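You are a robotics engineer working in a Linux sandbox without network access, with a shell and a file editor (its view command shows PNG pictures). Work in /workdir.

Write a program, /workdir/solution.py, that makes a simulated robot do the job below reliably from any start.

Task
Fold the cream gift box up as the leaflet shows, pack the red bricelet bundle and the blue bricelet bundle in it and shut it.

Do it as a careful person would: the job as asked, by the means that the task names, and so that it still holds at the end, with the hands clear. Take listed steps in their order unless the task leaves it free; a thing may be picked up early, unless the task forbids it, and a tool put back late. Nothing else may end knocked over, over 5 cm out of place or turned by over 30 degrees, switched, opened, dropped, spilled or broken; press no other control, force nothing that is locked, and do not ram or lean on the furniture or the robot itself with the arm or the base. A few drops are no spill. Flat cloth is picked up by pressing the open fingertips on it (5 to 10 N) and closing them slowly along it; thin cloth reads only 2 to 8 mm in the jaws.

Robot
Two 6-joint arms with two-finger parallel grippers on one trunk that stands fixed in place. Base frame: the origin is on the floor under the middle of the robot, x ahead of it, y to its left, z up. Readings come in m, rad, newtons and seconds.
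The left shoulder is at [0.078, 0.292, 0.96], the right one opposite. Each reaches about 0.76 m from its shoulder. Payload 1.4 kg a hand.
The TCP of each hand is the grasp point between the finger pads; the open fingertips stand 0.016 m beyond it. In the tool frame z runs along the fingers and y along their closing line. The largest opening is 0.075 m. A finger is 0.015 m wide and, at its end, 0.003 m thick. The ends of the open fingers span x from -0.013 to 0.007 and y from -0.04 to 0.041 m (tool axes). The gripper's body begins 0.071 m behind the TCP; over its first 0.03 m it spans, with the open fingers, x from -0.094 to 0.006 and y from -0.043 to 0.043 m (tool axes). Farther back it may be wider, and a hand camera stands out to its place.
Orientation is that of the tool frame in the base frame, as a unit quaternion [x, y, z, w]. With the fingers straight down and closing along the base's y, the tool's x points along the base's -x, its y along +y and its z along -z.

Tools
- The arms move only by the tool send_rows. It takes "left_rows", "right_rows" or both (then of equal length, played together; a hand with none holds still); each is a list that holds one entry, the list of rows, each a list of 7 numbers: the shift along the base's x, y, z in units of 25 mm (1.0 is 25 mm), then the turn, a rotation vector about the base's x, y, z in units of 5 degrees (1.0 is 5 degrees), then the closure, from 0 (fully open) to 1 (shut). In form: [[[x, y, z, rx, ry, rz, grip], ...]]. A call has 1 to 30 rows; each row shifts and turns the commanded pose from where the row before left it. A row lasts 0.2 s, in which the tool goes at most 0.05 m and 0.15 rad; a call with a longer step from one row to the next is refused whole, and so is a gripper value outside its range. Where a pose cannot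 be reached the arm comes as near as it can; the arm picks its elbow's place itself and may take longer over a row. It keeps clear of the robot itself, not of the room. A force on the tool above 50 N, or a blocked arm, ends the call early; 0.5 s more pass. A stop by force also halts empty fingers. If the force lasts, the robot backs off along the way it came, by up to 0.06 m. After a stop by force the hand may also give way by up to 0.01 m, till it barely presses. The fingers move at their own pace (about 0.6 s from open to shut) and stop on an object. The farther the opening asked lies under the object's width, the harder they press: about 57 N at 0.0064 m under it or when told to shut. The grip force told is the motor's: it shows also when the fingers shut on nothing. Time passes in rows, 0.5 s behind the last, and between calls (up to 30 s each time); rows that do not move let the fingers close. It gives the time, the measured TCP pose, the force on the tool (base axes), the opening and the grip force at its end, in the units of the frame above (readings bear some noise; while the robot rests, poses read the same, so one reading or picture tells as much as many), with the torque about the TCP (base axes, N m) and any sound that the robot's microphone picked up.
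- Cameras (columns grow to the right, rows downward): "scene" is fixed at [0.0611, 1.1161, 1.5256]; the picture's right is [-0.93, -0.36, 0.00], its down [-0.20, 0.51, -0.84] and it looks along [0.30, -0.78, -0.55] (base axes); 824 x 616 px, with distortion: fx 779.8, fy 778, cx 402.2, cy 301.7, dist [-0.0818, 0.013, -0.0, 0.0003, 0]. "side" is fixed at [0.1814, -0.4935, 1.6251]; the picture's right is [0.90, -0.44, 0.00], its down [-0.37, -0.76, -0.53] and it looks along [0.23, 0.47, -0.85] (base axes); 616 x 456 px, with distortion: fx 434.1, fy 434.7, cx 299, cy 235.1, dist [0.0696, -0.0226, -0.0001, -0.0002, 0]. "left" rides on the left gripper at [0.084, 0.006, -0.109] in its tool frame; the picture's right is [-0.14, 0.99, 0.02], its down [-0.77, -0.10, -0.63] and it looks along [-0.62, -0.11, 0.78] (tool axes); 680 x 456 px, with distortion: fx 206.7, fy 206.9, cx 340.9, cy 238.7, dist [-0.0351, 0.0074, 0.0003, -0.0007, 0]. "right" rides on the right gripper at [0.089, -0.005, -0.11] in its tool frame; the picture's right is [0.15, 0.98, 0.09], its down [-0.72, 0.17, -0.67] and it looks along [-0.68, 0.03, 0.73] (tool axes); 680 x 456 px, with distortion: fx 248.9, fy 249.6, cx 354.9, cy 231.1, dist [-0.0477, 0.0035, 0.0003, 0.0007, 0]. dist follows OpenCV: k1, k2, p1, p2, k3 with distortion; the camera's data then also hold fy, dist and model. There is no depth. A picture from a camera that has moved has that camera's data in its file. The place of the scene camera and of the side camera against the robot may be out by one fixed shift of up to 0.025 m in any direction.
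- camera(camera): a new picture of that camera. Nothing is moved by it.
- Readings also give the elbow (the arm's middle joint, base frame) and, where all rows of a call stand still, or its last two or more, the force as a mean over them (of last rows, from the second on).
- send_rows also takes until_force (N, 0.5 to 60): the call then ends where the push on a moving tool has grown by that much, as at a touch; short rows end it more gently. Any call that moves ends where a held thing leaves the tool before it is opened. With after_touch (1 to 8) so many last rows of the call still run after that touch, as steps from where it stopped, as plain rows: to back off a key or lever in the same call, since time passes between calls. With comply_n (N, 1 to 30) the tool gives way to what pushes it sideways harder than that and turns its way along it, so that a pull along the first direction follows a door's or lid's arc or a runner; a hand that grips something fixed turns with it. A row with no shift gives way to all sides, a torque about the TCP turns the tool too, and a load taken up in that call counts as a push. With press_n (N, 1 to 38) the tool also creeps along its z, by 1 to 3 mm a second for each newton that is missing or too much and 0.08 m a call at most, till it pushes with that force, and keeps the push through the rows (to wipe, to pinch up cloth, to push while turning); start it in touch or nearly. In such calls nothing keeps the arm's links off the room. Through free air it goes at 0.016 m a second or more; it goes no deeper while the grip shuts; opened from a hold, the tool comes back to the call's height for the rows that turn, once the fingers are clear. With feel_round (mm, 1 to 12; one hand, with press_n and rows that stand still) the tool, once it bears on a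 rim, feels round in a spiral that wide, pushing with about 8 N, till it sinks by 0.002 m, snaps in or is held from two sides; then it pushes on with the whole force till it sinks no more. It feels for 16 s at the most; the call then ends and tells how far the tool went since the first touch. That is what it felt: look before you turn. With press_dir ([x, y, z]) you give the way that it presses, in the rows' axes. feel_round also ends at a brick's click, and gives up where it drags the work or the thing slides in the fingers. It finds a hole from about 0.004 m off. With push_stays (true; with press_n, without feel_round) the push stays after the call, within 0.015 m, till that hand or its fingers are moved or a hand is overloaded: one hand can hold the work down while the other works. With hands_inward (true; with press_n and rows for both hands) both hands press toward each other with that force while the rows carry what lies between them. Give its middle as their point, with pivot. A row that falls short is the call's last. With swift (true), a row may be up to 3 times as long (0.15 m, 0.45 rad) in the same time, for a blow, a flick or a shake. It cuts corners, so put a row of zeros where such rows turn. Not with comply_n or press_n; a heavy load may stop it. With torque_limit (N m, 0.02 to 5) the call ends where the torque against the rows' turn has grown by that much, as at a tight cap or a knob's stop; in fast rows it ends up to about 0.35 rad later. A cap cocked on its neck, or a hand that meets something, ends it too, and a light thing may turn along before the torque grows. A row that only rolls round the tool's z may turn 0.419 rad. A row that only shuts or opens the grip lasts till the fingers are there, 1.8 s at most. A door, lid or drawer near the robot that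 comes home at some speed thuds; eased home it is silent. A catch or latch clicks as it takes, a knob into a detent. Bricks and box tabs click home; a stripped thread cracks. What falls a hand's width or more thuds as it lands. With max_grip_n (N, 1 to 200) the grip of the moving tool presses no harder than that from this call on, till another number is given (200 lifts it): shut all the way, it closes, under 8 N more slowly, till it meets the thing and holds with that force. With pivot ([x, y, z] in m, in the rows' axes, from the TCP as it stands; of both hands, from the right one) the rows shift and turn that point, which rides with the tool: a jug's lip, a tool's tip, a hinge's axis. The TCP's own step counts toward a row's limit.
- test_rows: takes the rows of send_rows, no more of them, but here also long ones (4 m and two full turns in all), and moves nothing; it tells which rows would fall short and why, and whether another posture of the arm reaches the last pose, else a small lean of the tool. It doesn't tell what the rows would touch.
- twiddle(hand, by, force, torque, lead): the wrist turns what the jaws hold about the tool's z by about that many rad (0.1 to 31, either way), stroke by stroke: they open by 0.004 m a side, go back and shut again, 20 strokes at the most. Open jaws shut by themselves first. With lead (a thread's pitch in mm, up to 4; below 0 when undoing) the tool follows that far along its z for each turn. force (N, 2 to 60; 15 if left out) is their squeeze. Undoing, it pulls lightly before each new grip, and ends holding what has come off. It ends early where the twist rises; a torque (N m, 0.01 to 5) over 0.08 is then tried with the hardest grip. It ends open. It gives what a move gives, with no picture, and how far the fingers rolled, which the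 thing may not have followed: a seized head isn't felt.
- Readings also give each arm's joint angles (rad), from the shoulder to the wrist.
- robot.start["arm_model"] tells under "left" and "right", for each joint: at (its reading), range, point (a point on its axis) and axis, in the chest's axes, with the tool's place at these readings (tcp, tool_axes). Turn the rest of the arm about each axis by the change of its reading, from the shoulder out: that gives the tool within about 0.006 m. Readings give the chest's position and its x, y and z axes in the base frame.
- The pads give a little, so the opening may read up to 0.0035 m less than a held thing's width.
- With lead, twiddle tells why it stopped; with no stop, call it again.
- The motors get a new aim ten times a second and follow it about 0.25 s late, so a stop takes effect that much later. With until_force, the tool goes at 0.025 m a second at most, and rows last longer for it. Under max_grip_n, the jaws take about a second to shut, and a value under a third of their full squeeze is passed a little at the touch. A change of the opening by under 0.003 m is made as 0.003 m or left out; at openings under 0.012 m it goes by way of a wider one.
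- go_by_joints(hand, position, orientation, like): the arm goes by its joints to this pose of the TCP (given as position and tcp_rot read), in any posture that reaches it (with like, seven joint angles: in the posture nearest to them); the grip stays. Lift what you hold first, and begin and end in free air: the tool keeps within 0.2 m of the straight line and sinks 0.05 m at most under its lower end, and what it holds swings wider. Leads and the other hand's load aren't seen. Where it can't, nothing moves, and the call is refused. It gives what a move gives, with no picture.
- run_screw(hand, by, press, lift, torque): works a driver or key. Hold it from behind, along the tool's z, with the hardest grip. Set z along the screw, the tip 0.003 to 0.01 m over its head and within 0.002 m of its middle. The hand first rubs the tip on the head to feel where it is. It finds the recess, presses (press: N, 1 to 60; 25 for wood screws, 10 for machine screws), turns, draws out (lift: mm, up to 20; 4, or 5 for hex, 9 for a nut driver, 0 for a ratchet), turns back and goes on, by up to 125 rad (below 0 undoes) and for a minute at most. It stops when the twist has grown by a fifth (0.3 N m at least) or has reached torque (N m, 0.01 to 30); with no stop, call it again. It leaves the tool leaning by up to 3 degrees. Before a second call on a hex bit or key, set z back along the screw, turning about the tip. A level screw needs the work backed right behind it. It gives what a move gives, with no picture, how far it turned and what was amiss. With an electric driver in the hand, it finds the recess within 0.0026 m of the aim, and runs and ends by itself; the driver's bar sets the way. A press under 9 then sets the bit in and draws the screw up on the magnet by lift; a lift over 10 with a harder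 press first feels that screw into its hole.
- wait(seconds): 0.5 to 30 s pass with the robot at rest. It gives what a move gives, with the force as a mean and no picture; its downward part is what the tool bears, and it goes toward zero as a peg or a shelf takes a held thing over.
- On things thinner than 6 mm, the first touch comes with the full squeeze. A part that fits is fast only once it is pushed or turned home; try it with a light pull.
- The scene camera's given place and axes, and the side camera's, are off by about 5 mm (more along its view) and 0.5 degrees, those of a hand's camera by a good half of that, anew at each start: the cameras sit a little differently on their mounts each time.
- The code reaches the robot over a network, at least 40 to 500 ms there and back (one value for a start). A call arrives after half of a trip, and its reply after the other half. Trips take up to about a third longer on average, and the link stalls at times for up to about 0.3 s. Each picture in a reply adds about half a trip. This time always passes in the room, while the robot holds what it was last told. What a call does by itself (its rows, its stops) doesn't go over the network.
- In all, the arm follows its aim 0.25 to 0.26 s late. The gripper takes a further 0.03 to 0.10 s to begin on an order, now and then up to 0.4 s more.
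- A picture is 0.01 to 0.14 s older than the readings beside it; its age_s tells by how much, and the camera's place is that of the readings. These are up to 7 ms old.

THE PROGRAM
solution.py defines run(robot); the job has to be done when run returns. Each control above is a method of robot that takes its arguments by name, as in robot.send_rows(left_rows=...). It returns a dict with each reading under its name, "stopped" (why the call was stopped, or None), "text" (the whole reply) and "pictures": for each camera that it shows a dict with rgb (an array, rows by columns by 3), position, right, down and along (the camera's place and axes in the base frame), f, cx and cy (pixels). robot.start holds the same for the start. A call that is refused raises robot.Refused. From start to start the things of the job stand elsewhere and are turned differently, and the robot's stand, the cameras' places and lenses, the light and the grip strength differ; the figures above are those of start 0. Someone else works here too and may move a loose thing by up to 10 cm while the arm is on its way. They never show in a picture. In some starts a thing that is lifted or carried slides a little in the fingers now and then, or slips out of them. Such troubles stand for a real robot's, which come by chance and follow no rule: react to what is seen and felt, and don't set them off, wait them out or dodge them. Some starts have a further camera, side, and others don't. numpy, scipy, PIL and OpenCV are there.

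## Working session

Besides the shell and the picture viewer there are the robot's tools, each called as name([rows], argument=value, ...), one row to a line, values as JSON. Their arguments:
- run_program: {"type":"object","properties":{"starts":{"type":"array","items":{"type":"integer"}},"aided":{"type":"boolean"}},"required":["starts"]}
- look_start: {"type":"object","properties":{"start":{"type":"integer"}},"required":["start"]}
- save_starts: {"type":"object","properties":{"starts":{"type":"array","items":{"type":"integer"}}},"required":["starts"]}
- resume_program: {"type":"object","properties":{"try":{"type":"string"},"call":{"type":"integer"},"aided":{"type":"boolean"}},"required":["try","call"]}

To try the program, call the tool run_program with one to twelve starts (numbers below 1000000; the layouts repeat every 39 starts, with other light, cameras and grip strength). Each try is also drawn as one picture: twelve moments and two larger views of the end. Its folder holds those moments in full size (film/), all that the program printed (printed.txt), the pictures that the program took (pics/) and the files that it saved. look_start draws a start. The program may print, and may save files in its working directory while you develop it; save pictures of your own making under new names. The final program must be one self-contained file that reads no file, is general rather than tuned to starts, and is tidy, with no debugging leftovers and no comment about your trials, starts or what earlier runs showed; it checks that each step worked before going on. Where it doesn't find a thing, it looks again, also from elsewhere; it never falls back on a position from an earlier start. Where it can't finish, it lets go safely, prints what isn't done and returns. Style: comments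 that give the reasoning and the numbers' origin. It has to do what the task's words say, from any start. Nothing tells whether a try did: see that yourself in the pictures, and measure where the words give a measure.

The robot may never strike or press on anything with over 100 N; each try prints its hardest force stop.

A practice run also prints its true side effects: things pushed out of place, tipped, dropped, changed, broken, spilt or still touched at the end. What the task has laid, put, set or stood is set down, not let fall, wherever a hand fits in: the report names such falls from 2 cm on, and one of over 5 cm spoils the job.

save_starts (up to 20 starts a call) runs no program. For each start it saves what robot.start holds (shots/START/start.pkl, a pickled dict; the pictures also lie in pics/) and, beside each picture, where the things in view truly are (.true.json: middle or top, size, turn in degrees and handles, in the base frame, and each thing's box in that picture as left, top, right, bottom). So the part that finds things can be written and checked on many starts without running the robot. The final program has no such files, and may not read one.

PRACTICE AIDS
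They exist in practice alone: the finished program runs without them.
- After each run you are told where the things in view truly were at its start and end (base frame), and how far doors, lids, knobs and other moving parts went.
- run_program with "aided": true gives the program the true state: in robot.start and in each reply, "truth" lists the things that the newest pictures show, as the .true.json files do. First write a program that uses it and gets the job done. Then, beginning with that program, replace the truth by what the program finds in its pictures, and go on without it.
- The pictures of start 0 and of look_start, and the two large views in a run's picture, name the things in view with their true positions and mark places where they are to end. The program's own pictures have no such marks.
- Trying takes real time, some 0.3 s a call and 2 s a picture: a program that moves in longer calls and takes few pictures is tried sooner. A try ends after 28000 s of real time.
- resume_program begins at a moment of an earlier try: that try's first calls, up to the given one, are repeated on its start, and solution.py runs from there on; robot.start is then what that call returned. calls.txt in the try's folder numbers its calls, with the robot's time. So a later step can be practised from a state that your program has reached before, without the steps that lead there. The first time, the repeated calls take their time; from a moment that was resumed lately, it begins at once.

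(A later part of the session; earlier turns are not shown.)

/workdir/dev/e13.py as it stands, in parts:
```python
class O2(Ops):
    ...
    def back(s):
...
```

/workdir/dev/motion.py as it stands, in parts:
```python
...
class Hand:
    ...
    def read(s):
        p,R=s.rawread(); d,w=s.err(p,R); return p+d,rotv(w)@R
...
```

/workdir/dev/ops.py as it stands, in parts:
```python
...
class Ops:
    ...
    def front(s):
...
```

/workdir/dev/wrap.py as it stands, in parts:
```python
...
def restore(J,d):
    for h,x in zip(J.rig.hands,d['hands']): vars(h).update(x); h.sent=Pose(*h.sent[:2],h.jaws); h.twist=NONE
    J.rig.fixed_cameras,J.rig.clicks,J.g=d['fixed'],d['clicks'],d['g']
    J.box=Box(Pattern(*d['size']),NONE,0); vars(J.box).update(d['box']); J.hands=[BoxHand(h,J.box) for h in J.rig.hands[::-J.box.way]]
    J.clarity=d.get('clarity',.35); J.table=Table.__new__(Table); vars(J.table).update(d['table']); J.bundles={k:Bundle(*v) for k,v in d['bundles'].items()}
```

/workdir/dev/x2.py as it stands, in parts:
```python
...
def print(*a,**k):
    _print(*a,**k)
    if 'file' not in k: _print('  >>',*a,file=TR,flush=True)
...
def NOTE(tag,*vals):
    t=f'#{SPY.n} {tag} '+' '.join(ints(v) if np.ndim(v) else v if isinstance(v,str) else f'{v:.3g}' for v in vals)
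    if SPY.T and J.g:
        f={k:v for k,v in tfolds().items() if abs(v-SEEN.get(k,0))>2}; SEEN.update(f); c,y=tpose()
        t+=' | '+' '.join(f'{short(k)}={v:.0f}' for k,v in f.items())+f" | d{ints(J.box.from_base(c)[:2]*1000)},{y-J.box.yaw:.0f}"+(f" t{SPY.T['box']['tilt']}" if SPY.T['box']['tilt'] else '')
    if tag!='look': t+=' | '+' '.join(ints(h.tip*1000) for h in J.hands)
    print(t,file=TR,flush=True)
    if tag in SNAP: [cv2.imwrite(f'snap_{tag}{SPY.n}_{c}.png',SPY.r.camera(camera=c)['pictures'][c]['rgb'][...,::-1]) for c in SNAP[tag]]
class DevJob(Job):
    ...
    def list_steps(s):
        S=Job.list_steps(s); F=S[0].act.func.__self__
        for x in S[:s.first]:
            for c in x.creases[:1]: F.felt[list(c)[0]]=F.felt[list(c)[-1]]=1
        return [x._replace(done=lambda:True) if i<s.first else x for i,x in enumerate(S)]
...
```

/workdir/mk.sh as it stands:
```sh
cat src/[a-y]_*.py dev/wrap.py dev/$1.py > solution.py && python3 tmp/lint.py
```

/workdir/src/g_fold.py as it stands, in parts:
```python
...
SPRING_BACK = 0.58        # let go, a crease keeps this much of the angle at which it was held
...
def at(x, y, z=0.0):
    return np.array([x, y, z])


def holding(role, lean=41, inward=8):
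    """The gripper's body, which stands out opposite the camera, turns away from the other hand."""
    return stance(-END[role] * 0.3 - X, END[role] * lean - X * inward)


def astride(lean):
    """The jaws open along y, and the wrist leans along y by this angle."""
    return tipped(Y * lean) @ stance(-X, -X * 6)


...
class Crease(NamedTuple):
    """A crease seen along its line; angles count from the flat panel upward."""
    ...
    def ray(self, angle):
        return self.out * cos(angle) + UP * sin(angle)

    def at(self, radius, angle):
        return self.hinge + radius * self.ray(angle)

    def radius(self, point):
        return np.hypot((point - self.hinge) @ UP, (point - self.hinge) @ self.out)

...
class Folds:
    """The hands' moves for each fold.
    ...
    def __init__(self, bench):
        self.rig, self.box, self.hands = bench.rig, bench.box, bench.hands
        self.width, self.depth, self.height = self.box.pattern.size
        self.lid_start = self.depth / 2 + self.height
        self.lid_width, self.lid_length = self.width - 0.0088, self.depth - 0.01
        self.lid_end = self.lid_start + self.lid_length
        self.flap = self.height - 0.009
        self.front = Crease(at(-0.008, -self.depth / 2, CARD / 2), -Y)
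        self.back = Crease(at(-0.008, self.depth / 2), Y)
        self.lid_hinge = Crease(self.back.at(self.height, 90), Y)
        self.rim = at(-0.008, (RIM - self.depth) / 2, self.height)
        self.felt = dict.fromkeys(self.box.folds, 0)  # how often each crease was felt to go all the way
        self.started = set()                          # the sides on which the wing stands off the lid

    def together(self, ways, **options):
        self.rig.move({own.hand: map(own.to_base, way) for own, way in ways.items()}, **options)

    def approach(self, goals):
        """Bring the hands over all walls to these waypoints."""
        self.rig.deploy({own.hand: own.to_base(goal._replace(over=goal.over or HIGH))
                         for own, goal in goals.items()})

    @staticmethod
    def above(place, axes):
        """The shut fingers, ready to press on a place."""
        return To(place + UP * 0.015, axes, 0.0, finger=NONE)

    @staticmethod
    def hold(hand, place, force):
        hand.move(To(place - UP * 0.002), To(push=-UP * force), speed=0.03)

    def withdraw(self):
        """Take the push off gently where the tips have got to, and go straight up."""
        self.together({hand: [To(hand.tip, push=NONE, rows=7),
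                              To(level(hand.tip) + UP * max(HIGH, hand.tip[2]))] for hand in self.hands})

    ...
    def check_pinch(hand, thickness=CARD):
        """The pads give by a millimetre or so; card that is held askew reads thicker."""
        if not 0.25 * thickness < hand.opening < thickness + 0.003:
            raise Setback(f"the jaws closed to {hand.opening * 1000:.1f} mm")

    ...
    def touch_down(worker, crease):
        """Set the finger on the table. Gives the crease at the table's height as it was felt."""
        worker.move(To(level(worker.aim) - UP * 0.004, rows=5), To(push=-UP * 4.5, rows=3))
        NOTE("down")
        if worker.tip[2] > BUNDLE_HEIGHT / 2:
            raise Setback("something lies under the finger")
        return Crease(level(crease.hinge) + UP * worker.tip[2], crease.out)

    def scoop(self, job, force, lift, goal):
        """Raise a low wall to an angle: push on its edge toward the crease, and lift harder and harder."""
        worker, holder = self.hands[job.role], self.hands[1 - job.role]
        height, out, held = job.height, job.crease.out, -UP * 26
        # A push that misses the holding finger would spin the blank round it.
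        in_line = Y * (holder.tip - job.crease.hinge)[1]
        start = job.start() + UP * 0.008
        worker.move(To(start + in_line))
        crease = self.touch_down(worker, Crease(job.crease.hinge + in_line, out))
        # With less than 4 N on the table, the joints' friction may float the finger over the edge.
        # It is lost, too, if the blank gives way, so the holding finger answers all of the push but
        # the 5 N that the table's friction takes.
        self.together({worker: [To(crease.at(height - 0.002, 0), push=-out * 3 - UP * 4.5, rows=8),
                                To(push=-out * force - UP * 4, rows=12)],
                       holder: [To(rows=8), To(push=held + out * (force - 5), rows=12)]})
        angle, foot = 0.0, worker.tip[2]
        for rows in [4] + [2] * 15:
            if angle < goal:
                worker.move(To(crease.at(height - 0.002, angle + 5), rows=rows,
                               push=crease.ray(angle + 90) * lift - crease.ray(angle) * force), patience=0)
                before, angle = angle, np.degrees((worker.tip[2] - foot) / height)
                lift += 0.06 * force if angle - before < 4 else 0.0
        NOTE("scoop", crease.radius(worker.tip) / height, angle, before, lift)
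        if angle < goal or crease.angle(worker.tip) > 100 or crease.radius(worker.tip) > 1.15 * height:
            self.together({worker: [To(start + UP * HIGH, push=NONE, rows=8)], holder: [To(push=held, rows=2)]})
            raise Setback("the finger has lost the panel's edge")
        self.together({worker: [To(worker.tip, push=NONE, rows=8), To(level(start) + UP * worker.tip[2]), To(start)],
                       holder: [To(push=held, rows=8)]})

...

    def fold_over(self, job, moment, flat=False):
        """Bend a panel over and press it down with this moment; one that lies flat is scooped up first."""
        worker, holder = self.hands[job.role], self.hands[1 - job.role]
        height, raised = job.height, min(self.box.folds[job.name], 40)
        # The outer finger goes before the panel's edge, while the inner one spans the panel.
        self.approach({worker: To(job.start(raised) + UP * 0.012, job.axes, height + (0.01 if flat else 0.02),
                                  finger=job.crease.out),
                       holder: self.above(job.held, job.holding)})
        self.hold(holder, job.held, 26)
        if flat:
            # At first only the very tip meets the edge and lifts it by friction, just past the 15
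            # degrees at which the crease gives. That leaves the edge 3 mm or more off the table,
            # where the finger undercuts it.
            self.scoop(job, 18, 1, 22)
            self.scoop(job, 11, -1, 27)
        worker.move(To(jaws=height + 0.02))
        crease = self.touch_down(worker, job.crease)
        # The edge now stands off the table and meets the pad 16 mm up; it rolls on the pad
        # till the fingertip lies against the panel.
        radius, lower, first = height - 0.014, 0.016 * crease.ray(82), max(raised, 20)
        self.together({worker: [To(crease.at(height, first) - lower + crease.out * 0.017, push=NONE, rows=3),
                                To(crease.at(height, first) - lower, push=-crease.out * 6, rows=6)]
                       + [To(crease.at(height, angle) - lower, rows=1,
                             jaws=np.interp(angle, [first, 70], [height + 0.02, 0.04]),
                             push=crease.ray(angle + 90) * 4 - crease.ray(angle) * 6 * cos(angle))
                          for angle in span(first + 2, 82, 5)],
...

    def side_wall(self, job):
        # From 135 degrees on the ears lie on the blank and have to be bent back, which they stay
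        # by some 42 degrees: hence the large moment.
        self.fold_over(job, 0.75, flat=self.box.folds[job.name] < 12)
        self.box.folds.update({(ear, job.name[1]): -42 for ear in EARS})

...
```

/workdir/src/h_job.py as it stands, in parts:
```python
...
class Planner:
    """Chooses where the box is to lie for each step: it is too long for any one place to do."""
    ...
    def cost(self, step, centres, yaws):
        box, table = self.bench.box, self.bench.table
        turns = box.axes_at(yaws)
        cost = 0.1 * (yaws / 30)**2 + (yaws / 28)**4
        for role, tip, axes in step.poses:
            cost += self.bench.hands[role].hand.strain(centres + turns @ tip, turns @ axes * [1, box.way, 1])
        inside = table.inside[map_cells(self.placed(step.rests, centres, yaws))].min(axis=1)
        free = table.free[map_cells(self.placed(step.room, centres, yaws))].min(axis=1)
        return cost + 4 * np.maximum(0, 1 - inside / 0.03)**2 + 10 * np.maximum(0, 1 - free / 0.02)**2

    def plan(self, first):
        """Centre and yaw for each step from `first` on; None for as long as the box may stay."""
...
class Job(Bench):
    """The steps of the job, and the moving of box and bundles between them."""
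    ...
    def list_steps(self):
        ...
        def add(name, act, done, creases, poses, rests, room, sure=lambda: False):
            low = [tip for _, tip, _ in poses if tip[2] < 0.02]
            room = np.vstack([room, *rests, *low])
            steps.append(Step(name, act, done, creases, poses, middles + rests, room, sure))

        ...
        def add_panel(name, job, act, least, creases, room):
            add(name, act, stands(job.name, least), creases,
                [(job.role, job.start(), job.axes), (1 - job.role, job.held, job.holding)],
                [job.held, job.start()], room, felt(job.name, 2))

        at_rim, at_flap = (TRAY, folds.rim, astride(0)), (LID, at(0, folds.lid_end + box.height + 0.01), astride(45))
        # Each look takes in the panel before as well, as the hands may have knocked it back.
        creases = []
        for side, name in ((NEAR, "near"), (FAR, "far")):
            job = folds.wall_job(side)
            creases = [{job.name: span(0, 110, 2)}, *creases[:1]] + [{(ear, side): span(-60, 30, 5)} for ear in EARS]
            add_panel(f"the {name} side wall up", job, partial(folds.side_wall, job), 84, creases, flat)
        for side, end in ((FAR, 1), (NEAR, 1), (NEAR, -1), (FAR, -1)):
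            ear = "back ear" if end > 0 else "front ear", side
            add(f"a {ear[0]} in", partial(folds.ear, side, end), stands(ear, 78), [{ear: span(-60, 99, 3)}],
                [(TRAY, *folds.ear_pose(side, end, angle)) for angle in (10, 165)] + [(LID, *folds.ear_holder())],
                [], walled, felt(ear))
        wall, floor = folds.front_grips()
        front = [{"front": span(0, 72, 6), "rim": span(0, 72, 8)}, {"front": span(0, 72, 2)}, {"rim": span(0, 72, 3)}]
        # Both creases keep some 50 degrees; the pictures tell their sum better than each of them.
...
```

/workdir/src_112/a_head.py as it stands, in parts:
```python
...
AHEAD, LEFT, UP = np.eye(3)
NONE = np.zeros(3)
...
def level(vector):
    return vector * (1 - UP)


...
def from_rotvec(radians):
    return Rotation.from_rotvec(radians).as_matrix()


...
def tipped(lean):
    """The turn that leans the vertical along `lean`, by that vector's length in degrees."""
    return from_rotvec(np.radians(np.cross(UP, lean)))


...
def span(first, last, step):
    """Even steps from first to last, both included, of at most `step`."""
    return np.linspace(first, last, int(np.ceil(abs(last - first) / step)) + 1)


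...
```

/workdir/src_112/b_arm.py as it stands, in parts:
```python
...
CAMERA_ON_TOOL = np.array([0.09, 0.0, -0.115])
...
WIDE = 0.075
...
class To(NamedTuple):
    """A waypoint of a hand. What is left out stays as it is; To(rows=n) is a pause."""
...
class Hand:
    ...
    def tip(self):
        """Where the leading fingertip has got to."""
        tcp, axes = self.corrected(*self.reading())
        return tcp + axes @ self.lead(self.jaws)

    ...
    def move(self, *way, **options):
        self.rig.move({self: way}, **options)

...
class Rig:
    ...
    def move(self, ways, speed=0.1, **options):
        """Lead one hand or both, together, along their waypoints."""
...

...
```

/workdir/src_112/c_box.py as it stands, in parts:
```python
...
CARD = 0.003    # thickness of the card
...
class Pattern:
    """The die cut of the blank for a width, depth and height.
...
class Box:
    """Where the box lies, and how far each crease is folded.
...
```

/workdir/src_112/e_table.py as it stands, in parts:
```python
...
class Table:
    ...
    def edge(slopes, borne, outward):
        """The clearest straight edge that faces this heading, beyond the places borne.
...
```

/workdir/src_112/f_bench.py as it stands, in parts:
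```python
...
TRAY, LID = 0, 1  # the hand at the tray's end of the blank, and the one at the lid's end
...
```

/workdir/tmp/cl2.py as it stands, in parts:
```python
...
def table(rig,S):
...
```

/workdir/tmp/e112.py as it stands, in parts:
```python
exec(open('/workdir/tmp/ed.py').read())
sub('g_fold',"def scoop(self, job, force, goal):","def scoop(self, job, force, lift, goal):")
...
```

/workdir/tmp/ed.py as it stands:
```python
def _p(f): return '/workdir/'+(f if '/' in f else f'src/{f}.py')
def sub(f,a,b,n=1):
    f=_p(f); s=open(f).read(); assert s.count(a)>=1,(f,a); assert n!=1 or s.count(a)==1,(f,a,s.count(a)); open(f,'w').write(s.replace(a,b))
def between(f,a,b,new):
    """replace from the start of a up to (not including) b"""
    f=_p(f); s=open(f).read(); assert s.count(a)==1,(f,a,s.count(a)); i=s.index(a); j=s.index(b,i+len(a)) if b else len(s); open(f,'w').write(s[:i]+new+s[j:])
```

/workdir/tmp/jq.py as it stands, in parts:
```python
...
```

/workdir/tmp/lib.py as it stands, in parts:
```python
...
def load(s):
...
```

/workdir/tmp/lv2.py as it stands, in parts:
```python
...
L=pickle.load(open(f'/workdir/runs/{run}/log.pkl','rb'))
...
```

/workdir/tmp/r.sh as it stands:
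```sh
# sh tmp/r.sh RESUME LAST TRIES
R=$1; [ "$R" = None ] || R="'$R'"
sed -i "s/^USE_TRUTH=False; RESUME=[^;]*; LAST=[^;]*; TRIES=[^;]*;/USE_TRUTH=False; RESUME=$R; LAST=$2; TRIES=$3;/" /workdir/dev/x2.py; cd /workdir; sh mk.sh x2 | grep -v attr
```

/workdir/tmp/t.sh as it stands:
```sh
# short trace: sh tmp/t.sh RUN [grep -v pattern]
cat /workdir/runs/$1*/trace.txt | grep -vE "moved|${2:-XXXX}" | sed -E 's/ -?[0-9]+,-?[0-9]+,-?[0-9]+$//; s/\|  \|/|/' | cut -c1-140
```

```bash
cd /workdir && cp -r src src_114 && python3 - <<'E'
exec(open('/workdir/tmp/ed.py').read())
between('g_fold','''    def scoop(self''','''    @staticmethod
    def crank(''','')
sub('g_fold','''    def fold_over(self, job, moment, flat=False):
        """Bend a panel over and press it down with this moment; one that lies flat is scooped up first."""''','''    def fold_over(self, job, moment):
        """Bend a panel that stands off the table all the way over, and press it down with this moment."""''')
between('g_fold','''        self.approach({worker: To(job.start(raised)''','''        crease = self.touch_down(worker, job.crease)
        # The edge now''','''        self.approach({worker: To(job.start(raised) + UP * 0.012, job.axes, height + 0.02, finger=job.crease.out),
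                       holder: self.above(job.held, job.holding)})
        self.hold(holder, job.held, 26)
''')
sub('g_fold','self.fold_over(job, 0.75, flat=self.box.folds[job.name] < 12)','self.fold_over(job, 0.75)')
sub('g_fold','''    def side_wall(self, job):''','''    def front_ear(self, side):
        return Crease(at(side * (self.width + self.height - 0.006) / 2, CARD - self.depth / 2), -Y)

    def ear_end_pose(self, side, wall, ear=45, depth=0.022):
        """Tip and axes that pinch a front ear's end when its wall and it are raised by these angles."""
        hinge, turn = at(side * self.width / 2, 0), tipped(-side * wall * X)
        # Leaning outward at first, the hand keeps its body and its camera off the table as it turns.
        lean = from_rotvec(np.radians(side * 15) * self.front.ray(135))
        return (hinge + turn @ (self.front_ear(side).at(self.ear_length - depth, ear) - hinge),
                turn @ lean @ astride(-45))

    def flat_holder(self, side):
        return at(side * (self.width / 2 - 0.04), 0.01), holding(LID, 35)

    def start_wall(self, side):
        """Twist a side wall off the table by its front ear, whose short crease gives at 1.5 N."""
        worker, holder = self.hands
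        ear, length, floor = self.front_ear(side), self.ear_length, self.flat_holder(side)
        start = ear.at(length + 0.015, 0) + UP * 0.012
        self.approach({worker: To(start, astride(-8), WIDE, finger=-Y), holder: self.above(*floor)})
        self.hold(holder, floor[0], 22)
        # The pad's lower corner pushes on the ear's edge and lifts it by friction. With less than 4 N
        # on the table, the joints' friction might float the finger over the edge.
        felt = self.touch_down(worker, ear)
        self.together({worker: [To(felt.at(length - 0.002, 0), push=Y * 3 - UP * 4.5, rows=8),
                                To(push=Y * 9 - UP * 4, rows=6)],
                       holder: [To(rows=8), To(push=-Y * 4 - UP * 22, rows=6)]})
        NOTE("edge")
        worker.move(To(push=Y * 8, rows=4),
                    *(To(felt.at(length - 0.002, angle), push=ear.ray(angle + 90) - ear.ray(angle) * 8, rows=1)
                      for angle in span(0, 38, 2)))
        NOTE("scoop", felt.angle(worker.tip), felt.radius(worker.tip) / length)
        under, axes = self.ear_end_pose(side, 0, 8)
        self.together({worker: [To(worker.tip, push=NONE, rows=5), To(level(start) + UP * worker.tip[2]),
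                                To(level(start) + UP * under[2], axes, 0.05)],
                       holder: [To(push=-UP * 22, rows=5)]})
        NOTE("before")
        worker.move(To(under, push=Y), speed=0.05)
        NOTE("under")
        worker.move(To(*self.ear_end_pose(side, 0), 0.0, NONE, rows=6), To(rows=2))
        NOTE("pinch", worker.opening * 1000)
        self.check_pinch(worker)
        worker.move(*(To(*self.ear_end_pose(side, wall), twist=-side * 0.25 * Y, rows=1) for wall in span(0, 55, 3)),
                    To(rows=5))
        NOTE("twist", worker.opening * 1000)
        self.check_pinch(worker)
        self.box.folds.update({("wall", side): 22, ("front ear", side): 18})
        worker.move(To(*self.ear_end_pose(side, 25, 35), twist=NONE), To(jaws=0.03, rows=3),
                    To(*self.ear_end_pose(side, 25, 30, -0.02)))
        NOTE("left")
        self.withdraw()

    def side_wall(self, job):''')
sub('g_fold','''        self.flap = self.height - 0.009
''','''        self.flap, self.ear_length = self.height - 0.009, 0.36 * self.width
''')
sub('h_job','''            add_panel(f"the {name} side wall up"''','''            add(f"the {name} side wall off the table", partial(folds.start_wall, side),
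                lambda wall=job.name: box.folds[wall] >= 12, creases,
                [(TRAY, *folds.ear_end_pose(side, *pose)) for pose in ((0, 4, -0.02), (55,))]
                + [(LID, *folds.flat_holder(side))], [folds.front_ear(side).at(folds.ear_length + 0.015, 0)], flat)
            add_panel(f"the {name} side wall up"''')
E
sh tmp/r.sh 112_start32 4 2; python3 - <<'E'
exec(open('/workdir/tmp/off.py').read())
class B: pass
b=B(); b.rig=None; b.hands=None; b.box=Box(Pattern(.16,.18,.048),NONE,0)
F=Folds(b); np.set_printoptions(precision=2)
for s in(-1,1):
  for w in(0,55):
    t,a=F.ear_end_pose(s,w); print(s,w,t*1000,'back',-a[:,2],'cam',a[:,0])
E
```

```text
-1 0 [-101.   -112.17   25.17] back [-0.36 -0.66  0.66] cam [-0.93  0.25 -0.25]
-1 55 [ -71.42 -112.17   31.64] back [ 0.34 -0.66  0.67] cam [-0.74  0.25  0.62]
1 0 [ 101.   -112.17   25.17] back [ 0.16 -0.7   0.7 ] cam [-0.99 -0.11  0.11]
1 55 [  71.42 -112.17   31.64] back [-0.48 -0.7   0.53] cam [-0.66 -0.11 -0.75]
```

resume_program(try="112_start32", call=69, aided=true)

```text
start 32: the program ran to its end; ended at 390 s after 128 calls; force stops 0; side effects: none; picture: runs/115_start32/film.png
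truly, at the start (base frame, m): cream gift box middle [0.467, -0.099, 0.742], turned 7.0 degrees; bricelet bundle middle [0.456, -0.484, 0.753], turned -68.0 degrees; cream gift box inside top [0.467, -0.097, 0.743], turned 7.0 degrees; bricelet bundle middle [0.52, 0.284, 0.753], turned 174.0 degrees; cream gift box left front ear middle [0.384, -0.229, 0.742], turned to -0.0 degrees (shut 90.0, open 0.0); cream gift box left side middle [0.369, -0.111, 0.742], turned to 0.0 degrees (shut 90.0, open 0.0); cream gift box front wall middle [0.482, -0.215, 0.742], turned to -0.0 degrees (shut 90.0, open 0.0); cream gift box wall top middle [0.485, -0.24, 0.742], turned to 0.0 degrees (shut 90.0, open 0.0); cream gift box inner wall middle [0.488, -0.265, 0.742], turned to 0.0 degrees (shut 90.0, open 0.0); cream gift box left back ear middle [0.355, 0.004, 0.742], turned to 0.0 degrees (shut 90.0, open 0.0); cream gift box lid flap middle [0.425, 0.233, 0.742], turned to 0.0 degrees (shut 90.0, open 0.0); cream gift box right front ear middle [0.579, -0.204, 0.742], turned to -0.0 degrees (shut 90.0, open 0.0); cream gift box back wall middle [0.452, 0.017, 0.742], turned to -0.0 degrees (shut 90.0, open 0.0); cream gift box right side middle [0.564, -0.087, 0.742], turned to 0.0 degrees (shut 90.0, open 0.0); cream gift box right back ear middle [0.55, 0.029, 0.742], turned to 0.0 degrees (shut 90.0, open 0.0); cream gift box left lid wing middle [0.35, 0.119, 0.742], turned to 0.0 degrees (shut 90.0, open 0.0)
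truly, at the end (base frame, m): cream gift box middle [0.467, -0.029, 0.742], turned 8.0 degrees; bricelet bundle middle [0.456, -0.484, 0.753], turned -68.0 degrees; cream gift box inside top [0.467, -0.027, 0.744], turned 8.0 degrees; bricelet bundle middle [0.498, 0.458, 0.753], turned 120.0 degrees; cream gift box left front ear middle [0.402, -0.156, 0.765], turned to 18.2 degrees (shut 90.0, open 0.0); cream gift box lid middle [0.437, 0.197, 0.742], turned to -0.0 degrees (shut 90.0, open 0.0); cream gift box front wall middle [0.483, -0.145, 0.742], turned to 0.0 degrees (shut 90.0, open 0.0); cream gift box wall top middle [0.486, -0.17, 0.742], turned to 0.0 degrees (shut 90.0, open 0.0); cream gift box inner wall middle [0.489, -0.195, 0.742], turned to 0.2 degrees (shut 90.0, open 0.0); cream gift box left side middle [0.38, -0.041, 0.761], turned to 56.6 degrees (shut 90.0, open 0.0); cream gift box left lid wing middle [0.349, 0.188, 0.742], turned to 0.0 degrees (shut 90.0, open 0.0); cream gift box back wall middle [0.452, 0.086, 0.742], turned to 0.0 degrees (shut 90.0, open 0.0); cream gift box right lid wing middle [0.524, 0.212, 0.742], turned to 0.0 degrees (shut 90.0, open 0.0); cream gift box left back ear middle [0.365, 0.074, 0.76], turned to 0.0 degrees (shut 90.0, open 0.0); cream gift box right front ear middle [0.58, -0.134, 0.742], turned to 0.0 degrees (shut 90.0, open 0.0); cream gift box lid flap middle [0.423, 0.303, 0.742], turned to 0.0 degrees (shut 90.0, open 0.0)
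truly, parts that move: cream gift box left front ear turns from 90 (shut) to 0 (open) degrees: -0 at the start, -0 to 46.2 on the way, 18.2 at the end; cream gift box left side turns from 90 (shut) to 0 (open) degrees: 0 at the start, 0 to 97.1 on the way, 56.6 at the end; cream gift box front wall turns from 90 (shut) to 0 (open) degrees: -0 at the start, -0.2 to -0 on the way, 0 at the end; cream gift box wall top turns from 90 (shut) to 0 (open) degrees: 0 at the start, 0 to 0.1 on the way, 0 at the end; cream gift box inner wall turns from 90 (shut) to 0 (open) degrees: 0 at the start, 0 to 0.2 on the way, 0.2 at the end; cream gift box left back ear turns from 90 (shut) to 0 (open) degrees: 0 at the start, 0 to 0 on the way, 0 at the end; cream gift box lid flap turns from 90 (shut) to 0 (open) degrees: 0 at the start, 0 to 0 on the way, 0 at the end; cream gift box right front ear turns from 90 (shut) to 0 (open) degrees: -0 at the start, -0 to -0 on the way, 0 at the end
the near side wall up: not yet as it should be
the near side wall up: not yet as it should be
STOP at 1
```

```bash
cd /workdir && sh tmp/t.sh 115 "crank|fix|close|grip|above|aside"
```

```text
== 0 the near side wall off the table #69
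#78 down 48.5 | d0,0,-0 | -209,-295,209
#87 look q0.38 472,-99,7 | d1,-1,-0
#101 look q0.39 463,-29,6 | d-1,1,0
#105 down  | d0,1,0 | -98,-161,-5
#106 edge  | d0,1,0 | -98,-142,-4
#107 scoop 36.1 0.997 | nFE=33 | d0,1,0 | -98,-134,27
#108 before  | nFE=12 | d0,1,0 | -98,-161,2
#109 under  | nFE=26 | d0,1,0 | -97,-123,2
#110 pinch 2.1 | nFE=46 | d0,0,0 | -97,-113,19
#111 twist 2.1 | nW=55 | d0,0,0 | -72,-113,30
#112 left  | nW=26 nFE=23 | d0,0,0 | -74,-155,45
#120 look q0.37 463,-27,6 nW~26 nFE~20 nBE~0 | d0,-2,0
== 1 the near side wall up #120
#124 down  | d0,-2,0 | -134,-12,-2
#146 pressed 216 0.695 | nW=89 | d3,-3,0 | -72,-20,-5
#155 look q0.39 468,-30,7 nW~56 nFE~20 nBE~0 | nW=56 | d0,1,-0
  >> the near side wall up: not yet as it should be
#162 look q0.39 468,-30,7 nW~56 nFE~20 nBE~0 | d1,1,-0
#166 down  | d1,0,-0 | -127,-13,-3
#188 pressed 209 0.689 | nW=89 | d4,-2,-0 | -71,-21,-5
#197 look q0.39 473,-31,7 nW~58 nFE~15 nBE~0 | nW=57 | d0,1,0
  >> the near side wall up: not yet as it should be
  >> STOP at 1
```

```bash
cd /workdir && python3 - <<'E'
exec(open('/workdir/tmp/ed.py').read())
between('g_fold','''    def ear_end_pose(''','''    def flat_holder''','''    def ear_end_pose(self, side, wall, ear, out=0.0):
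        """Tip and axes that pinch a front ear's end when its wall and it are raised by these angles."""
        hinge, turn = at(side * self.width / 2, 0), tipped(-side * wall * X)
        # The hand swivels round the middle of its pads, which keeps its body and camera off the table.
        swivel = from_rotvec(np.radians(side * np.interp(wall, [30, 85], [15, 55])) * self.front.ray(ear + 90))
        axes = turn @ swivel @ astride(ear - 90)
        pads = hinge + turn @ (self.front_ear(side).at(self.ear_length - 0.012, ear) - hinge)
        return pads + axes[:, 2] * (0.01 - out), axes

''')
sub('g_fold','''        under, axes = self.ear_end_pose(side, 0, 8)
''','''        under, (tip, axes) = ear.at(length - 0.022, 8), self.ear_end_pose(side, 0, 45)
''')
between('g_fold','''        worker.move(To(*self.ear_end_pose(side, 0), 0.0''','''        NOTE("left")
        self.withdraw()

    def side_wall''','''        worker.move(To(tip, axes, 0.0, NONE, rows=6), To(rows=2))
        NOTE("pinch", worker.opening * 1000)
        self.check_pinch(worker)
        worker.move(*(To(*self.ear_end_pose(side, wall, np.interp(wall, [45, 85], [45, 10])), rows=1,
                         twist=-side * np.interp(wall, [45, 85], [0.25, 0.1]) * Y) for wall in span(0, 85, 3)))
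        NOTE("twist", worker.opening * 1000)
        # An ear that stayed bent inward would prop the wall up, so it is turned back.
        worker.move(*(To(*self.ear_end_pose(side, 85, ear), rows=1) for ear in span(5, -25, 5)), To(rows=8))
        NOTE("back", worker.opening * 1000)
        self.check_pinch(worker)
        self.box.folds["wall", side] = SPRING_BACK * 85
        worker.move(To(*self.ear_end_pose(side, 70, -3), twist=NONE), To(jaws=0.03, rows=3),
                    To(*self.ear_end_pose(side, 70, -3, 0.04)))
''')
sub('h_job','for pose in ((0, 4, -0.02), (55,))]','for pose in ((0, 45, 0.03), (50, 40), (85, -25))]')
E
sh tmp/r.sh 112_start32 4 2; python3 - <<'E'
exec(open('/workdir/tmp/off.py').read())
class B: pass
b=B(); b.rig=None; b.hands=None; b.box=Box(Pattern(.16,.18,.048),NONE,0)
F=Folds(b); np.set_printoptions(precision=2)
for s in(-1,1):
  for w,e in((0,45),(30,45),(45,45),(65,27),(85,10),(85,-25),(70,-3)):
    t,a=F.ear_end_pose(s,w,e); c=t-a[:,2]*.016; print(s,w,e,np.round(t*1000),'back',-a[:,2],'cam z',round((c+a@CAMERA_ON_TOOL)[2]*1000),'body',round(min((c+a@[-.094,y,-.071])[2] for y in(-.043,.043))*1000))
E
```

```text
-1 0 45 [ -97. -113.   26.] back [-0.36 -0.66  0.66] cam z 89 body 76
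-1 30 45 [ -82. -113.   31.] back [ 0.02 -0.66  0.75] cam z 152 body 47
-1 45 45 [ -73. -113.   30.] back [ 0.05 -0.6   0.8 ] cam z 164 body 46
-1 65 27 [ -70. -121.   20.] back [-0.02 -0.61  0.79] cam z 167 body 27
-1 85 10 [ -74. -127.   13.] back [ 0.01 -0.48  0.88] cam z 170 body 41
-1 85 -25 [ -98. -124.   11.] back [-0.28 -0.44  0.85] cam z 169 body 33
-1 70 -3 [ -86. -126.   12.] back [-0.29 -0.64  0.71] cam z 160 body 1
1 0 45 [  99. -112.   25.] back [ 0.16 -0.7   0.7 ] cam z 127 body 45
1 30 45 [  84. -112.   32.] back [-0.21 -0.7   0.68] cam z 85 body 102
1 45 45 [  74. -113.   31.] back [-0.23 -0.66  0.71] cam z 79 body 117
1 65 27 [  71. -120.   21.] back [-0.1  -0.73  0.67] cam z 51 body 123
1 85 10 [  74. -125.   14.] back [-0.05 -0.65  0.76] cam z 56 body 137
1 85 -25 [  98. -122.   12.] back [ 0.34 -0.59  0.73] cam z 46 body 136
1 70 -3 [  87. -125.   13.] back [ 0.25 -0.79  0.57] cam z 20 body 118
```

resume_program(try="112_start32", call=69, aided=true)

```text
start 32: the program ran to its end; ended at 534 s after 173 calls; force stops 0; side effects: none; picture: runs/116_start32/film.png
truly, at the start (base frame, m): cream gift box middle [0.467, -0.099, 0.742], turned 7.0 degrees; bricelet bundle middle [0.456, -0.484, 0.753], turned -68.0 degrees; cream gift box inside top [0.467, -0.097, 0.743], turned 7.0 degrees; bricelet bundle middle [0.52, 0.284, 0.753], turned 174.0 degrees; cream gift box left front ear middle [0.384, -0.229, 0.742], turned to -0.0 degrees (shut 90.0, open 0.0); cream gift box left side middle [0.369, -0.111, 0.742], turned to 0.0 degrees (shut 90.0, open 0.0); cream gift box front wall middle [0.482, -0.215, 0.742], turned to -0.0 degrees (shut 90.0, open 0.0); cream gift box wall top middle [0.485, -0.24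, 0.742], turned to 0.0 degrees (shut 90.0, open 0.0); cream gift box inner wall middle [0.488, -0.265, 0.742], turned to 0.0 degrees (shut 90.0, open 0.0); cream gift box left back ear middle [0.355, 0.004, 0.742], turned to 0.0 degrees (shut 90.0, open 0.0); cream gift box lid flap middle [0.425, 0.233, 0.742], turned to 0.0 degrees (shut 90.0, open 0.0); cream gift box right front ear middle [0.579, -0.204, 0.742], turned to -0.0 degrees (shut 90.0, open 0.0); cream gift box back wall middle [0.452, 0.017, 0.742], turned to -0.0 degrees (shut 90.0, open 0.0); cream gift box right side middle [0.564, -0.087, 0.742], turned to 0.0 degrees (shut 90.0, open 0.0); cream gift box right back ear middle [0.55, 0.029, 0.742], turned to 0.0 degrees (shut 90.0, open 0.0); cream gift box left lid wing middle [0.35, 0.119, 0.742], turned to 0.0 degrees (shut 90.0, open 0.0)
truly, at the end (base frame, m): cream gift box middle [0.383, -0.212, 0.742], turned 1.0 degrees; bricelet bundle middle [0.426, -0.604, 0.753], turned -44.0 degrees; cream gift box inside top [0.383, -0.21, 0.744], turned 1.0 degrees; bricelet bundle middle [0.44, 0.543, 0.753], turned 180.0 degrees; cream gift box left front ear middle [0.29, -0.325, 0.764], turned to -41.4 degrees (shut 90.0, open 0.0); cream gift box inner wall middle [0.386, -0.38, 0.742], turned to 0.0 degrees (shut 90.0, open 0.0); cream gift box wall top middle [0.386, -0.355, 0.742], turned to -0.0 degrees (shut 90.0, open 0.0); cream gift box front wall middle [0.385, -0.329, 0.742], turned to 0.0 degrees (shut 90.0, open 0.0); cream gift box left side middle [0.307, -0.213, 0.764], turned to 88.1 degrees (shut 90.0, open 0.0); cream gift box right front ear middle [0.478, -0.322, 0.765], turned to -42.2 degrees (shut 90.0, open 0.0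); cream gift box right side middle [0.458, -0.211, 0.764], turned to 93.5 degrees (shut 90.0, open 0.0); cream gift box left back ear middle [0.289, -0.104, 0.764], turned to -41.5 degrees (shut 90.0, open 0.0); cream gift box back wall middle [0.382, -0.096, 0.742], turned to -0.0 degrees (shut 90.0, open 0.0); cream gift box right back ear middle [0.473, -0.101, 0.765], turned to -42.2 degrees (shut 90.0, open 0.0); lid middle [0.83, 0.483, 0.856], turned -117.0 degrees; tea tin middle [0.83, 0.483, 0.801], turned -117.0 degrees
truly, parts that move: cream gift box left front ear turns from 90 (shut) to 0 (open) degrees: -0 at the start, -77.5 to 46.5 on the way, -41.4 at the end; cream gift box left side turns from 90 (shut) to 0 (open) degrees: 0 at the start, 0 to 160.5 on the way, 88.1 at the end; cream gift box front wall turns from 90 (shut) to 0 (open) degrees: -0 at the start, -0 to 0.2 on the way, 0 at the end; cream gift box wall top turns from 90 (shut) to 0 (open) degrees: 0 at the start, 0 to 0 on the way, -0 at the end; cream gift box inner wall turns from 90 (shut) to 0 (open) degrees: 0 at the start, 0 to 0 on the way, 0 at the end; cream gift box left back ear turns from 90 (shut) to 0 (open) degrees: 0 at the start, -77.5 to 0 on the way, -41.5 at the end; cream gift box lid flap turns from 90 (shut) to 0 (open) degrees: 0 at the start, 0 to 0.1 on the way, 0.1 at the end; cream gift box right front ear turns from 90 (shut) to 0 (open) degrees: -0 at the start, -78.3 to 45.8 on the way, -42.2 at the end
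STOP at 4
```

```bash
cd /workdir && sh tmp/t.sh 116 "crank|fix|close|grip|above|aside"
```

```text
== 0 the near side wall off the table #69
#78 down 48.5 | d0,0,-0 | -209,-295,209
#87 look q0.38 472,-99,7 | d1,-1,-0
#91 down  | d1,-1,-0 | -97,-160,-5
#92 edge  | d0,-2,-0 | -97,-145,-5
#93 scoop 37.2 1.04 | nFE=36 | d1,-3,-0 | -96,-135,29
#94 before  | nFE=14 | d1,-3,-0 | -97,-158,1
#95 under  | nFE=30 | d1,-3,-0 | -96,-121,2
#96 pinch 2.1 | nFE=46 | d1,-3,-0 | -92,-116,19
#97 twist 2.3 | nW=83 nFE=12 | d1,-3,-1 | -72,-125,9
#98 back 2.1 | nW=85 nFE=-25 | d1,-4,-1 | -91,-124,6
#99 left  | nW=46 nFE=2 | d1,-4,-1 | -90,-153,41
#107 look q0.37 473,-102,6 nW~46 nFE~5 nBE~0 | d0,-1,-0
== 1 the near side wall up #107
#121 look q0.40 447,70,-4 | d0,1,-0
#125 down  | d1,0,-0 | -127,-13,-2
#133 pressed 166 0.635 | nW=160 nFE=-78 nBE=-78 | d1,-1,-0 | -49,-14,5
#145 look q0.40 449,69,-4 nW~94 nFE~-45 nBE~-45 | d0,0,-0
== 2 the far side wall off the table #145
#148 led 1,0,1 0.99 | nW=90 | d-134,-58,4 | -115,-498,204
#156 look q0.37 310,22,-1 | d0,-1,0
#160 down  | d1,-2,0 | 94,-159,-4
#161 edge  | d1,-2,0 | 93,-145,-4
#162 scoop 31.7 1.04 | fFE=30 | d1,-2,0 | 93,-138,25
#163 before  | fFE=10 | d1,-2,0 | 98,-159,4
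#164 under  | fFE=31 | d1,-2,0 | 97,-120,5
#165 pinch 2.1 | fFE=46 | d1,-2,0 | 96,-114,18
#166 twist 4.6 | back=2 fW=73 fFE=15 | d1,-3,0 t2 | 76,-123,22
#167 back 2.3 | fW=80 fFE=-26 | d-3,2,-4 t1 | 82,-123,13
#168 left  | back=0 fW=43 fFE=3 | d-2,1,-3 | 95,-155,34
#176 look q0.39 308,22,-4 fW~40 nW~92 fFE~0 fBE~0 | d1,0,0
== 3 the far side wall up #176
#186 down 48.5 | d1,0,0 | 157,-621,1
#198 look q0.40 308,24,-4 | d1,-1,0
#201 led -1,-1,0 1.31 | nW=88 | d95,-229,4 t2 | 19,-236,30
#212 look q0.37 386,-212,0 | d2,1,0
#216 down  | d2,0,0 | 124,-11,-3
#227 pressed 168 0.698 | fW=161 fFE=-78 fBE=-78 | d2,-1,0 | 41,-13,4
#242 look q0.38 387,-214,0 fW~94 nW~90 fFE~-40 fBE~-45 | d1,1,0
  >> STOP at 4
```

```bash
cd /workdir && cat > tmp/cm.py <<'E'
# cost maps (min over yaw) per step: python3 tmp/cm.py RUN i j ..
import sys,pickle
exec(open('/workdir/tmp/off.py').read()); exec(open('/workdir/dev/wrap.py').read())
run=sys.argv[1]; L=pickle.load(open(f'/workdir/runs/{run}/log.pkl','rb'))
class R: start=L[0][2]
J=Job(R); restore(J,pickle.load(open(f'/workdir/runs/{run}/state0.pkl','rb'))); P=Planner(J,J.list_steps())
print([(i,*np.round(c[:2]*1000).astype(int).tolist(),int(y)) for i,(c,y) in enumerate(P.plan(0))])
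for i in map(int,sys.argv[2:]):
    c=P.costs[i].reshape(len(set(P.centres[:,0])),-1,13); xs=sorted(set(P.centres[:,0])); ys=P.centres[:,1].reshape(c.shape)[0,:,0]
    print(P.steps[i].name); print('    ',*[f'{y*100:7.0f}' for y in ys[::3]])
    for x,r in list(zip(xs,c))[::3]: print(f'{x:.2f}',*[f'{min(v.min(),9.9):3.1f}/{v.argmin()*5-30:3d}' for v in r[::3]])
E
python3 tmp/cm.py 112_start32 0 1 2 3; python3 tmp/lv2.py 116_start32 165 168; python3 tmp/jq.py 116_start32 right 96 99
```

```text
[(0, 473, -101, 6), (1, 425, 100, -10), (2, 425, 100, -10), (3, 386, -300, 0), (4, 386, -300, 0), (5, 386, -300, 0), (6, 386, -300, 0), (7, 386, -300, 0), (8, 483, -40, 0), (9, 483, -40, 0), (10, 483, -40, 0), (11, 483, -40, 0), (12, 434, -200, 5), (13, 434, -200, 5), (14, 386, -20, 0), (15, 386, -20, 0), (16, 386, -20, 0), (17, 386, -20, 0), (18, 386, -20, 0)]
the near side wall off the table
         -32     -26     -20     -14      -8      -2       4      10
0.28 6.6/ 10 9.9/ 15 9.9/ 15 9.9/ 15 9.9/ 15 9.9/ 15 9.9/ 15 9.9/ 15
0.31 2.5/ 10 4.0/ 15 7.1/ 15 7.6/ 15 8.4/ 15 9.5/ 15 9.9/ 15 9.9/ 20
0.34 1.4/  5 1.7/ 15 3.2/ 20 4.1/ 15 4.3/ 20 4.7/ 20 5.8/ 20 9.0/ 20
0.37 0.5/  5 0.4/ 15 1.0/ 25 1.0/ 25 1.0/ 25 1.0/ 25 1.1/ 25 2.2/ 25
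0.40 4.5/  5 0.2/ 10 0.3/ 20 0.3/ 20 0.3/ 20 0.3/ 20 0.7/ 20 1.5/ 25
0.42 5.1/  0 0.1/ 10 0.1/ 15 0.1/ 15 0.1/ 15 0.1/ 15 0.6/ 20 1.3/ 25
0.45 5.8/  0 0.5/  5 0.0/  5 0.0/  5 0.0/ 10 0.1/ 15 0.5/ 20 1.1/ 25
0.48 9.9/  5 9.9/  5 6.9/ -5 1.9/ -5 0.5/  5 3.0/  5 4.5/  5 4.3/ 15
0.51 9.9/-10 9.9/  0 9.9/  5 9.9/  5 9.9/ 10 9.9/ 15 9.9/ 15 9.9/ 15
0.54 9.9/-10 9.9/ -5 9.9/  0 9.9/  5 9.9/ 10 9.9/ 10 9.9/ 15 9.9/ 10
the near side wall up
         -32     -26     -20     -14      -8      -2       4      10
0.28 9.9/-30 9.9/ 25 9.9/ 25 9.9/ 30 9.9/ 30 9.9/ 30 9.9/ 30 9.9/ 30
0.31 9.9/-30 9.9/  5 9.9/ 25 9.9/ 30 9.9/ 30 9.9/ 30 9.9/ 30 9.9/ 30
0.34 9.9/-30 9.9/ 10 9.9/ 20 8.9/ 30 8.9/ 30 9.7/ 30 9.9/ 30 9.9/ 30
0.37 9.9/-10 5.4/  5 3.5/ 15 2.5/ 25 2.4/ 30 2.5/ 30 2.7/ 30 3.1/ 30
0.40 8.1/ -5 2.7/ 10 0.8/ 10 0.7/ 15 0.6/ 15 0.5/ 15 0.5/ 15 0.5/ 15
0.42 7.7/ -5 3.8/ 15 0.2/ 10 0.1/ 10 0.0/  5 0.0/  5 0.0/  5 0.0/  5
0.45 8.2/ -5 5.9/  5 4.5/ 10 0.3/ 10 0.0/  5 0.0/  5 0.0/  0 0.0/  0
0.48 9.9/  5 9.9/  5 9.9/ 20 6.9/ -5 1.1/  5 1.7/  5 0.4/  5 0.0/  5
0.51 9.9/  0 9.9/  5 9.9/ 15 9.9/ 20 9.9/ 20 9.9/ 15 9.9/ 15 5.9/ -5
0.54 9.9/  0 9.9/  5 9.9/ 15 9.9/ 25 9.9/ 25 9.9/ 20 9.9/ 20 9.9/ 20
the far side wall off the table
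         -32     -26     -20     -14      -8      -2       4      10
0.28 9.9/-25 7.4/-20 5.5/-10 2.9/-10 1.1/ -5 0.4/ -5 0.4/ -5 0.4/ -5
0.31 9.9/-30 6.6/-15 3.8/-15 1.7/-15 0.3/-10 0.0/ -5 0.0/  0 0.0/  0
0.34 9.9/-30 8.0/-10 2.7/-20 1.0/-20 0.1/-15 0.0/ -5 0.0/  0 0.0/  0
0.37 9.9/-30 9.3/-25 2.9/-15 0.7/-20 0.1/-15 0.0/ -5 0.0/  0 0.0/  0
0.40 9.9/-20 9.9/-20 5.3/-10 0.9/-15 0.1/-15 0.0/-10 0.0/ -5 0.0/ -5
0.42 9.9/-30 9.9/-20 7.4/-20 1.6/-15 0.1/-15 0.0/-10 0.0/-10 0.0/-10
0.45 9.9/-30 9.9/-30 9.9/-25 6.3/-15 0.7/-15 0.1/-15 0.1/-15 0.1/-15
0.48 9.9/-30 9.9/-30 9.9/-25 9.9/-20 9.9/-15 4.0/-15 0.6/-15 0.7/-15
0.51 9.9/-30 9.9/-30 9.9/-30 9.9/-25 9.9/-25 9.9/-20 9.9/-20 9.9/-20
0.54 9.9/-30 9.9/-30 9.9/-30 9.9/-30 9.9/-25 9.9/-25 9.9/-25 9.9/-25
the far side wall up
         -32     -26     -20     -14      -8      -2       4      10
0.28 2.4/-15 2.5/-30 2.6/-30 2.7/-30 2.9/-30 3.2/-30 3.6/-30 4.1/-30
0.31 1.1/-20 1.1/-25 1.1/-25 1.1/-25 1.1/-25 1.1/-25 1.1/-25 1.1/-25
0.34 0.4/-15 0.3/-15 0.3/-15 0.3/-15 0.3/-15 0.3/-15 0.3/-15 0.3/-15
0.37 0.1/ -5 0.0/-10 0.0/-10 0.0/-10 0.0/-10 0.0/-10 0.0/-10 0.3/-15
0.40 0.1/  5 0.0/  0 0.0/  0 0.0/  0 0.0/ -5 0.0/-10 0.2/-15 0.8/-25
0.42 4.3/  5 0.1/-10 0.0/-10 0.1/-10 0.1/-15 0.3/-15 0.7/-20 1.7/-30
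0.45 6.7/ 20 4.1/-10 2.3/-10 0.9/-15 1.0/-15 1.2/-20 1.7/-30 5.3/-25
0.48 9.9/  5 9.9/  5 9.9/-10 6.1/ -5 8.1/-10 5.1/-15 5.5/-15 6.1/-25
0.51 9.9/ -5 9.9/ 15 9.9/ -5 9.9/-10 9.9/-15 9.9/-20 9.9/-20 9.9/-20
0.54 9.9/ -5 9.9/ -5 9.9/  5 9.9/ -5 9.9/-10 9.9/-15 9.9/-15 9.9/-15
#165 t366 box 0,0,0 |r 94,-111,18 w2 F4,1,1 |l 32,16,-5 w0 F-3,3,25 | lfe=-42 lbe=-42 ls=90 rfe=46 rs=2 
#166 t372 box 0,-1,0 t2 |r 74,-119,22 w5 F2,-5,1 |l 30,18,-5 w0 F-10,3,30 | bw=2 rfe=15 rs=73 
#167 t376 box -4,4,-4 t1 |r 93,-118,13 w2 F-5,-2,1 |l 27,16,-6 w0 F-10,0,32 | rfe=-26 rs=80 
#168 t378 box -3,3,-3 |r 104,-151,34 76,-154,44 w30 F-2,0,-1 |l 30,15,-6 w0 F-4,2,26 | bw=0 rfe=3 rs=43 
96 [0.21 0.9  1.62 0.62 0.78 0.16] [-0.013 -0.005  0.005  0.013 -0.026  0.006] [-1. -2.  5.]
97 [ 0.32  0.51  2.18  0.09  0.88 -0.77] [ 0.024 -0.    -0.02   0.018  0.049 -0.132] [ 9.  1. -1.]
98 [ 0.29  0.83  1.62  0.92  0.77 -1.68] [ 0.006  0.023 -0.056 -0.001  0.051 -0.064] [18.  0. -4.]
99 [ 0.13  0.76  1.74  0.87  0.61 -1.43] [-0.01   0.006 -0.046  0.045  0.003 -0.015] [ 8. -3.  7.]
```

```bash
cd /workdir && python3 tmp/jq.py 116_start32 left 96 99; python3 - <<'E'
exec(open('/workdir/tmp/ed.py').read())
sub('g_fold','''To(*self.ear_end_pose(side, 70, -3), twist=NONE), To(jaws=0.03, rows=3),
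                    To(*self.ear_end_pose(side, 70, -3, 0.04)))''','''To(*self.ear_end_pose(side, 82, -3), twist=NONE), To(jaws=0.03, rows=3),
                    To(*self.ear_end_pose(side, 82, -3, 0.04)))''')
sub('g_fold','span(5, -25, 5)','span(5, -30, 5)')
sub('h_job','(85, -25)','(85, -30)')
sub('h_job','''        cost = 0.1 * (yaws / 30)**2 + (yaws / 28)**4
''','''        cost = 0.1 * (yaws / 30)**2 + (yaws / 28)**4 + ((centres[:, 0] - 0.42) / 0.35)**2
''')
E
sed -i "s/SNAP={}/SNAP={'back':['scene']}/" dev/x2.py; sh tmp/r.sh None 4 3
```

```text
96 [ 0.44  0.66  2.16 -0.03  1.09  0.85] [ 0.001  0.093  0.07   0.094  0.206 -0.05 ] [-52.  58. -58.]
97 [ 0.45  0.65  2.17 -0.01  1.11  0.85] [-0.01   0.107  0.066  0.079  0.178 -0.047] [-50.  57. -59.]
98 [0.46 0.64 2.17 0.01 1.13 0.81] [-0.022  0.116  0.064  0.054  0.162 -0.007] [-44.  55. -58.]
99 [ 0.44  0.66  2.17 -0.01  1.09  0.83] [-0.005  0.098  0.069  0.079  0.202 -0.035] [-48.  57. -58.]
```

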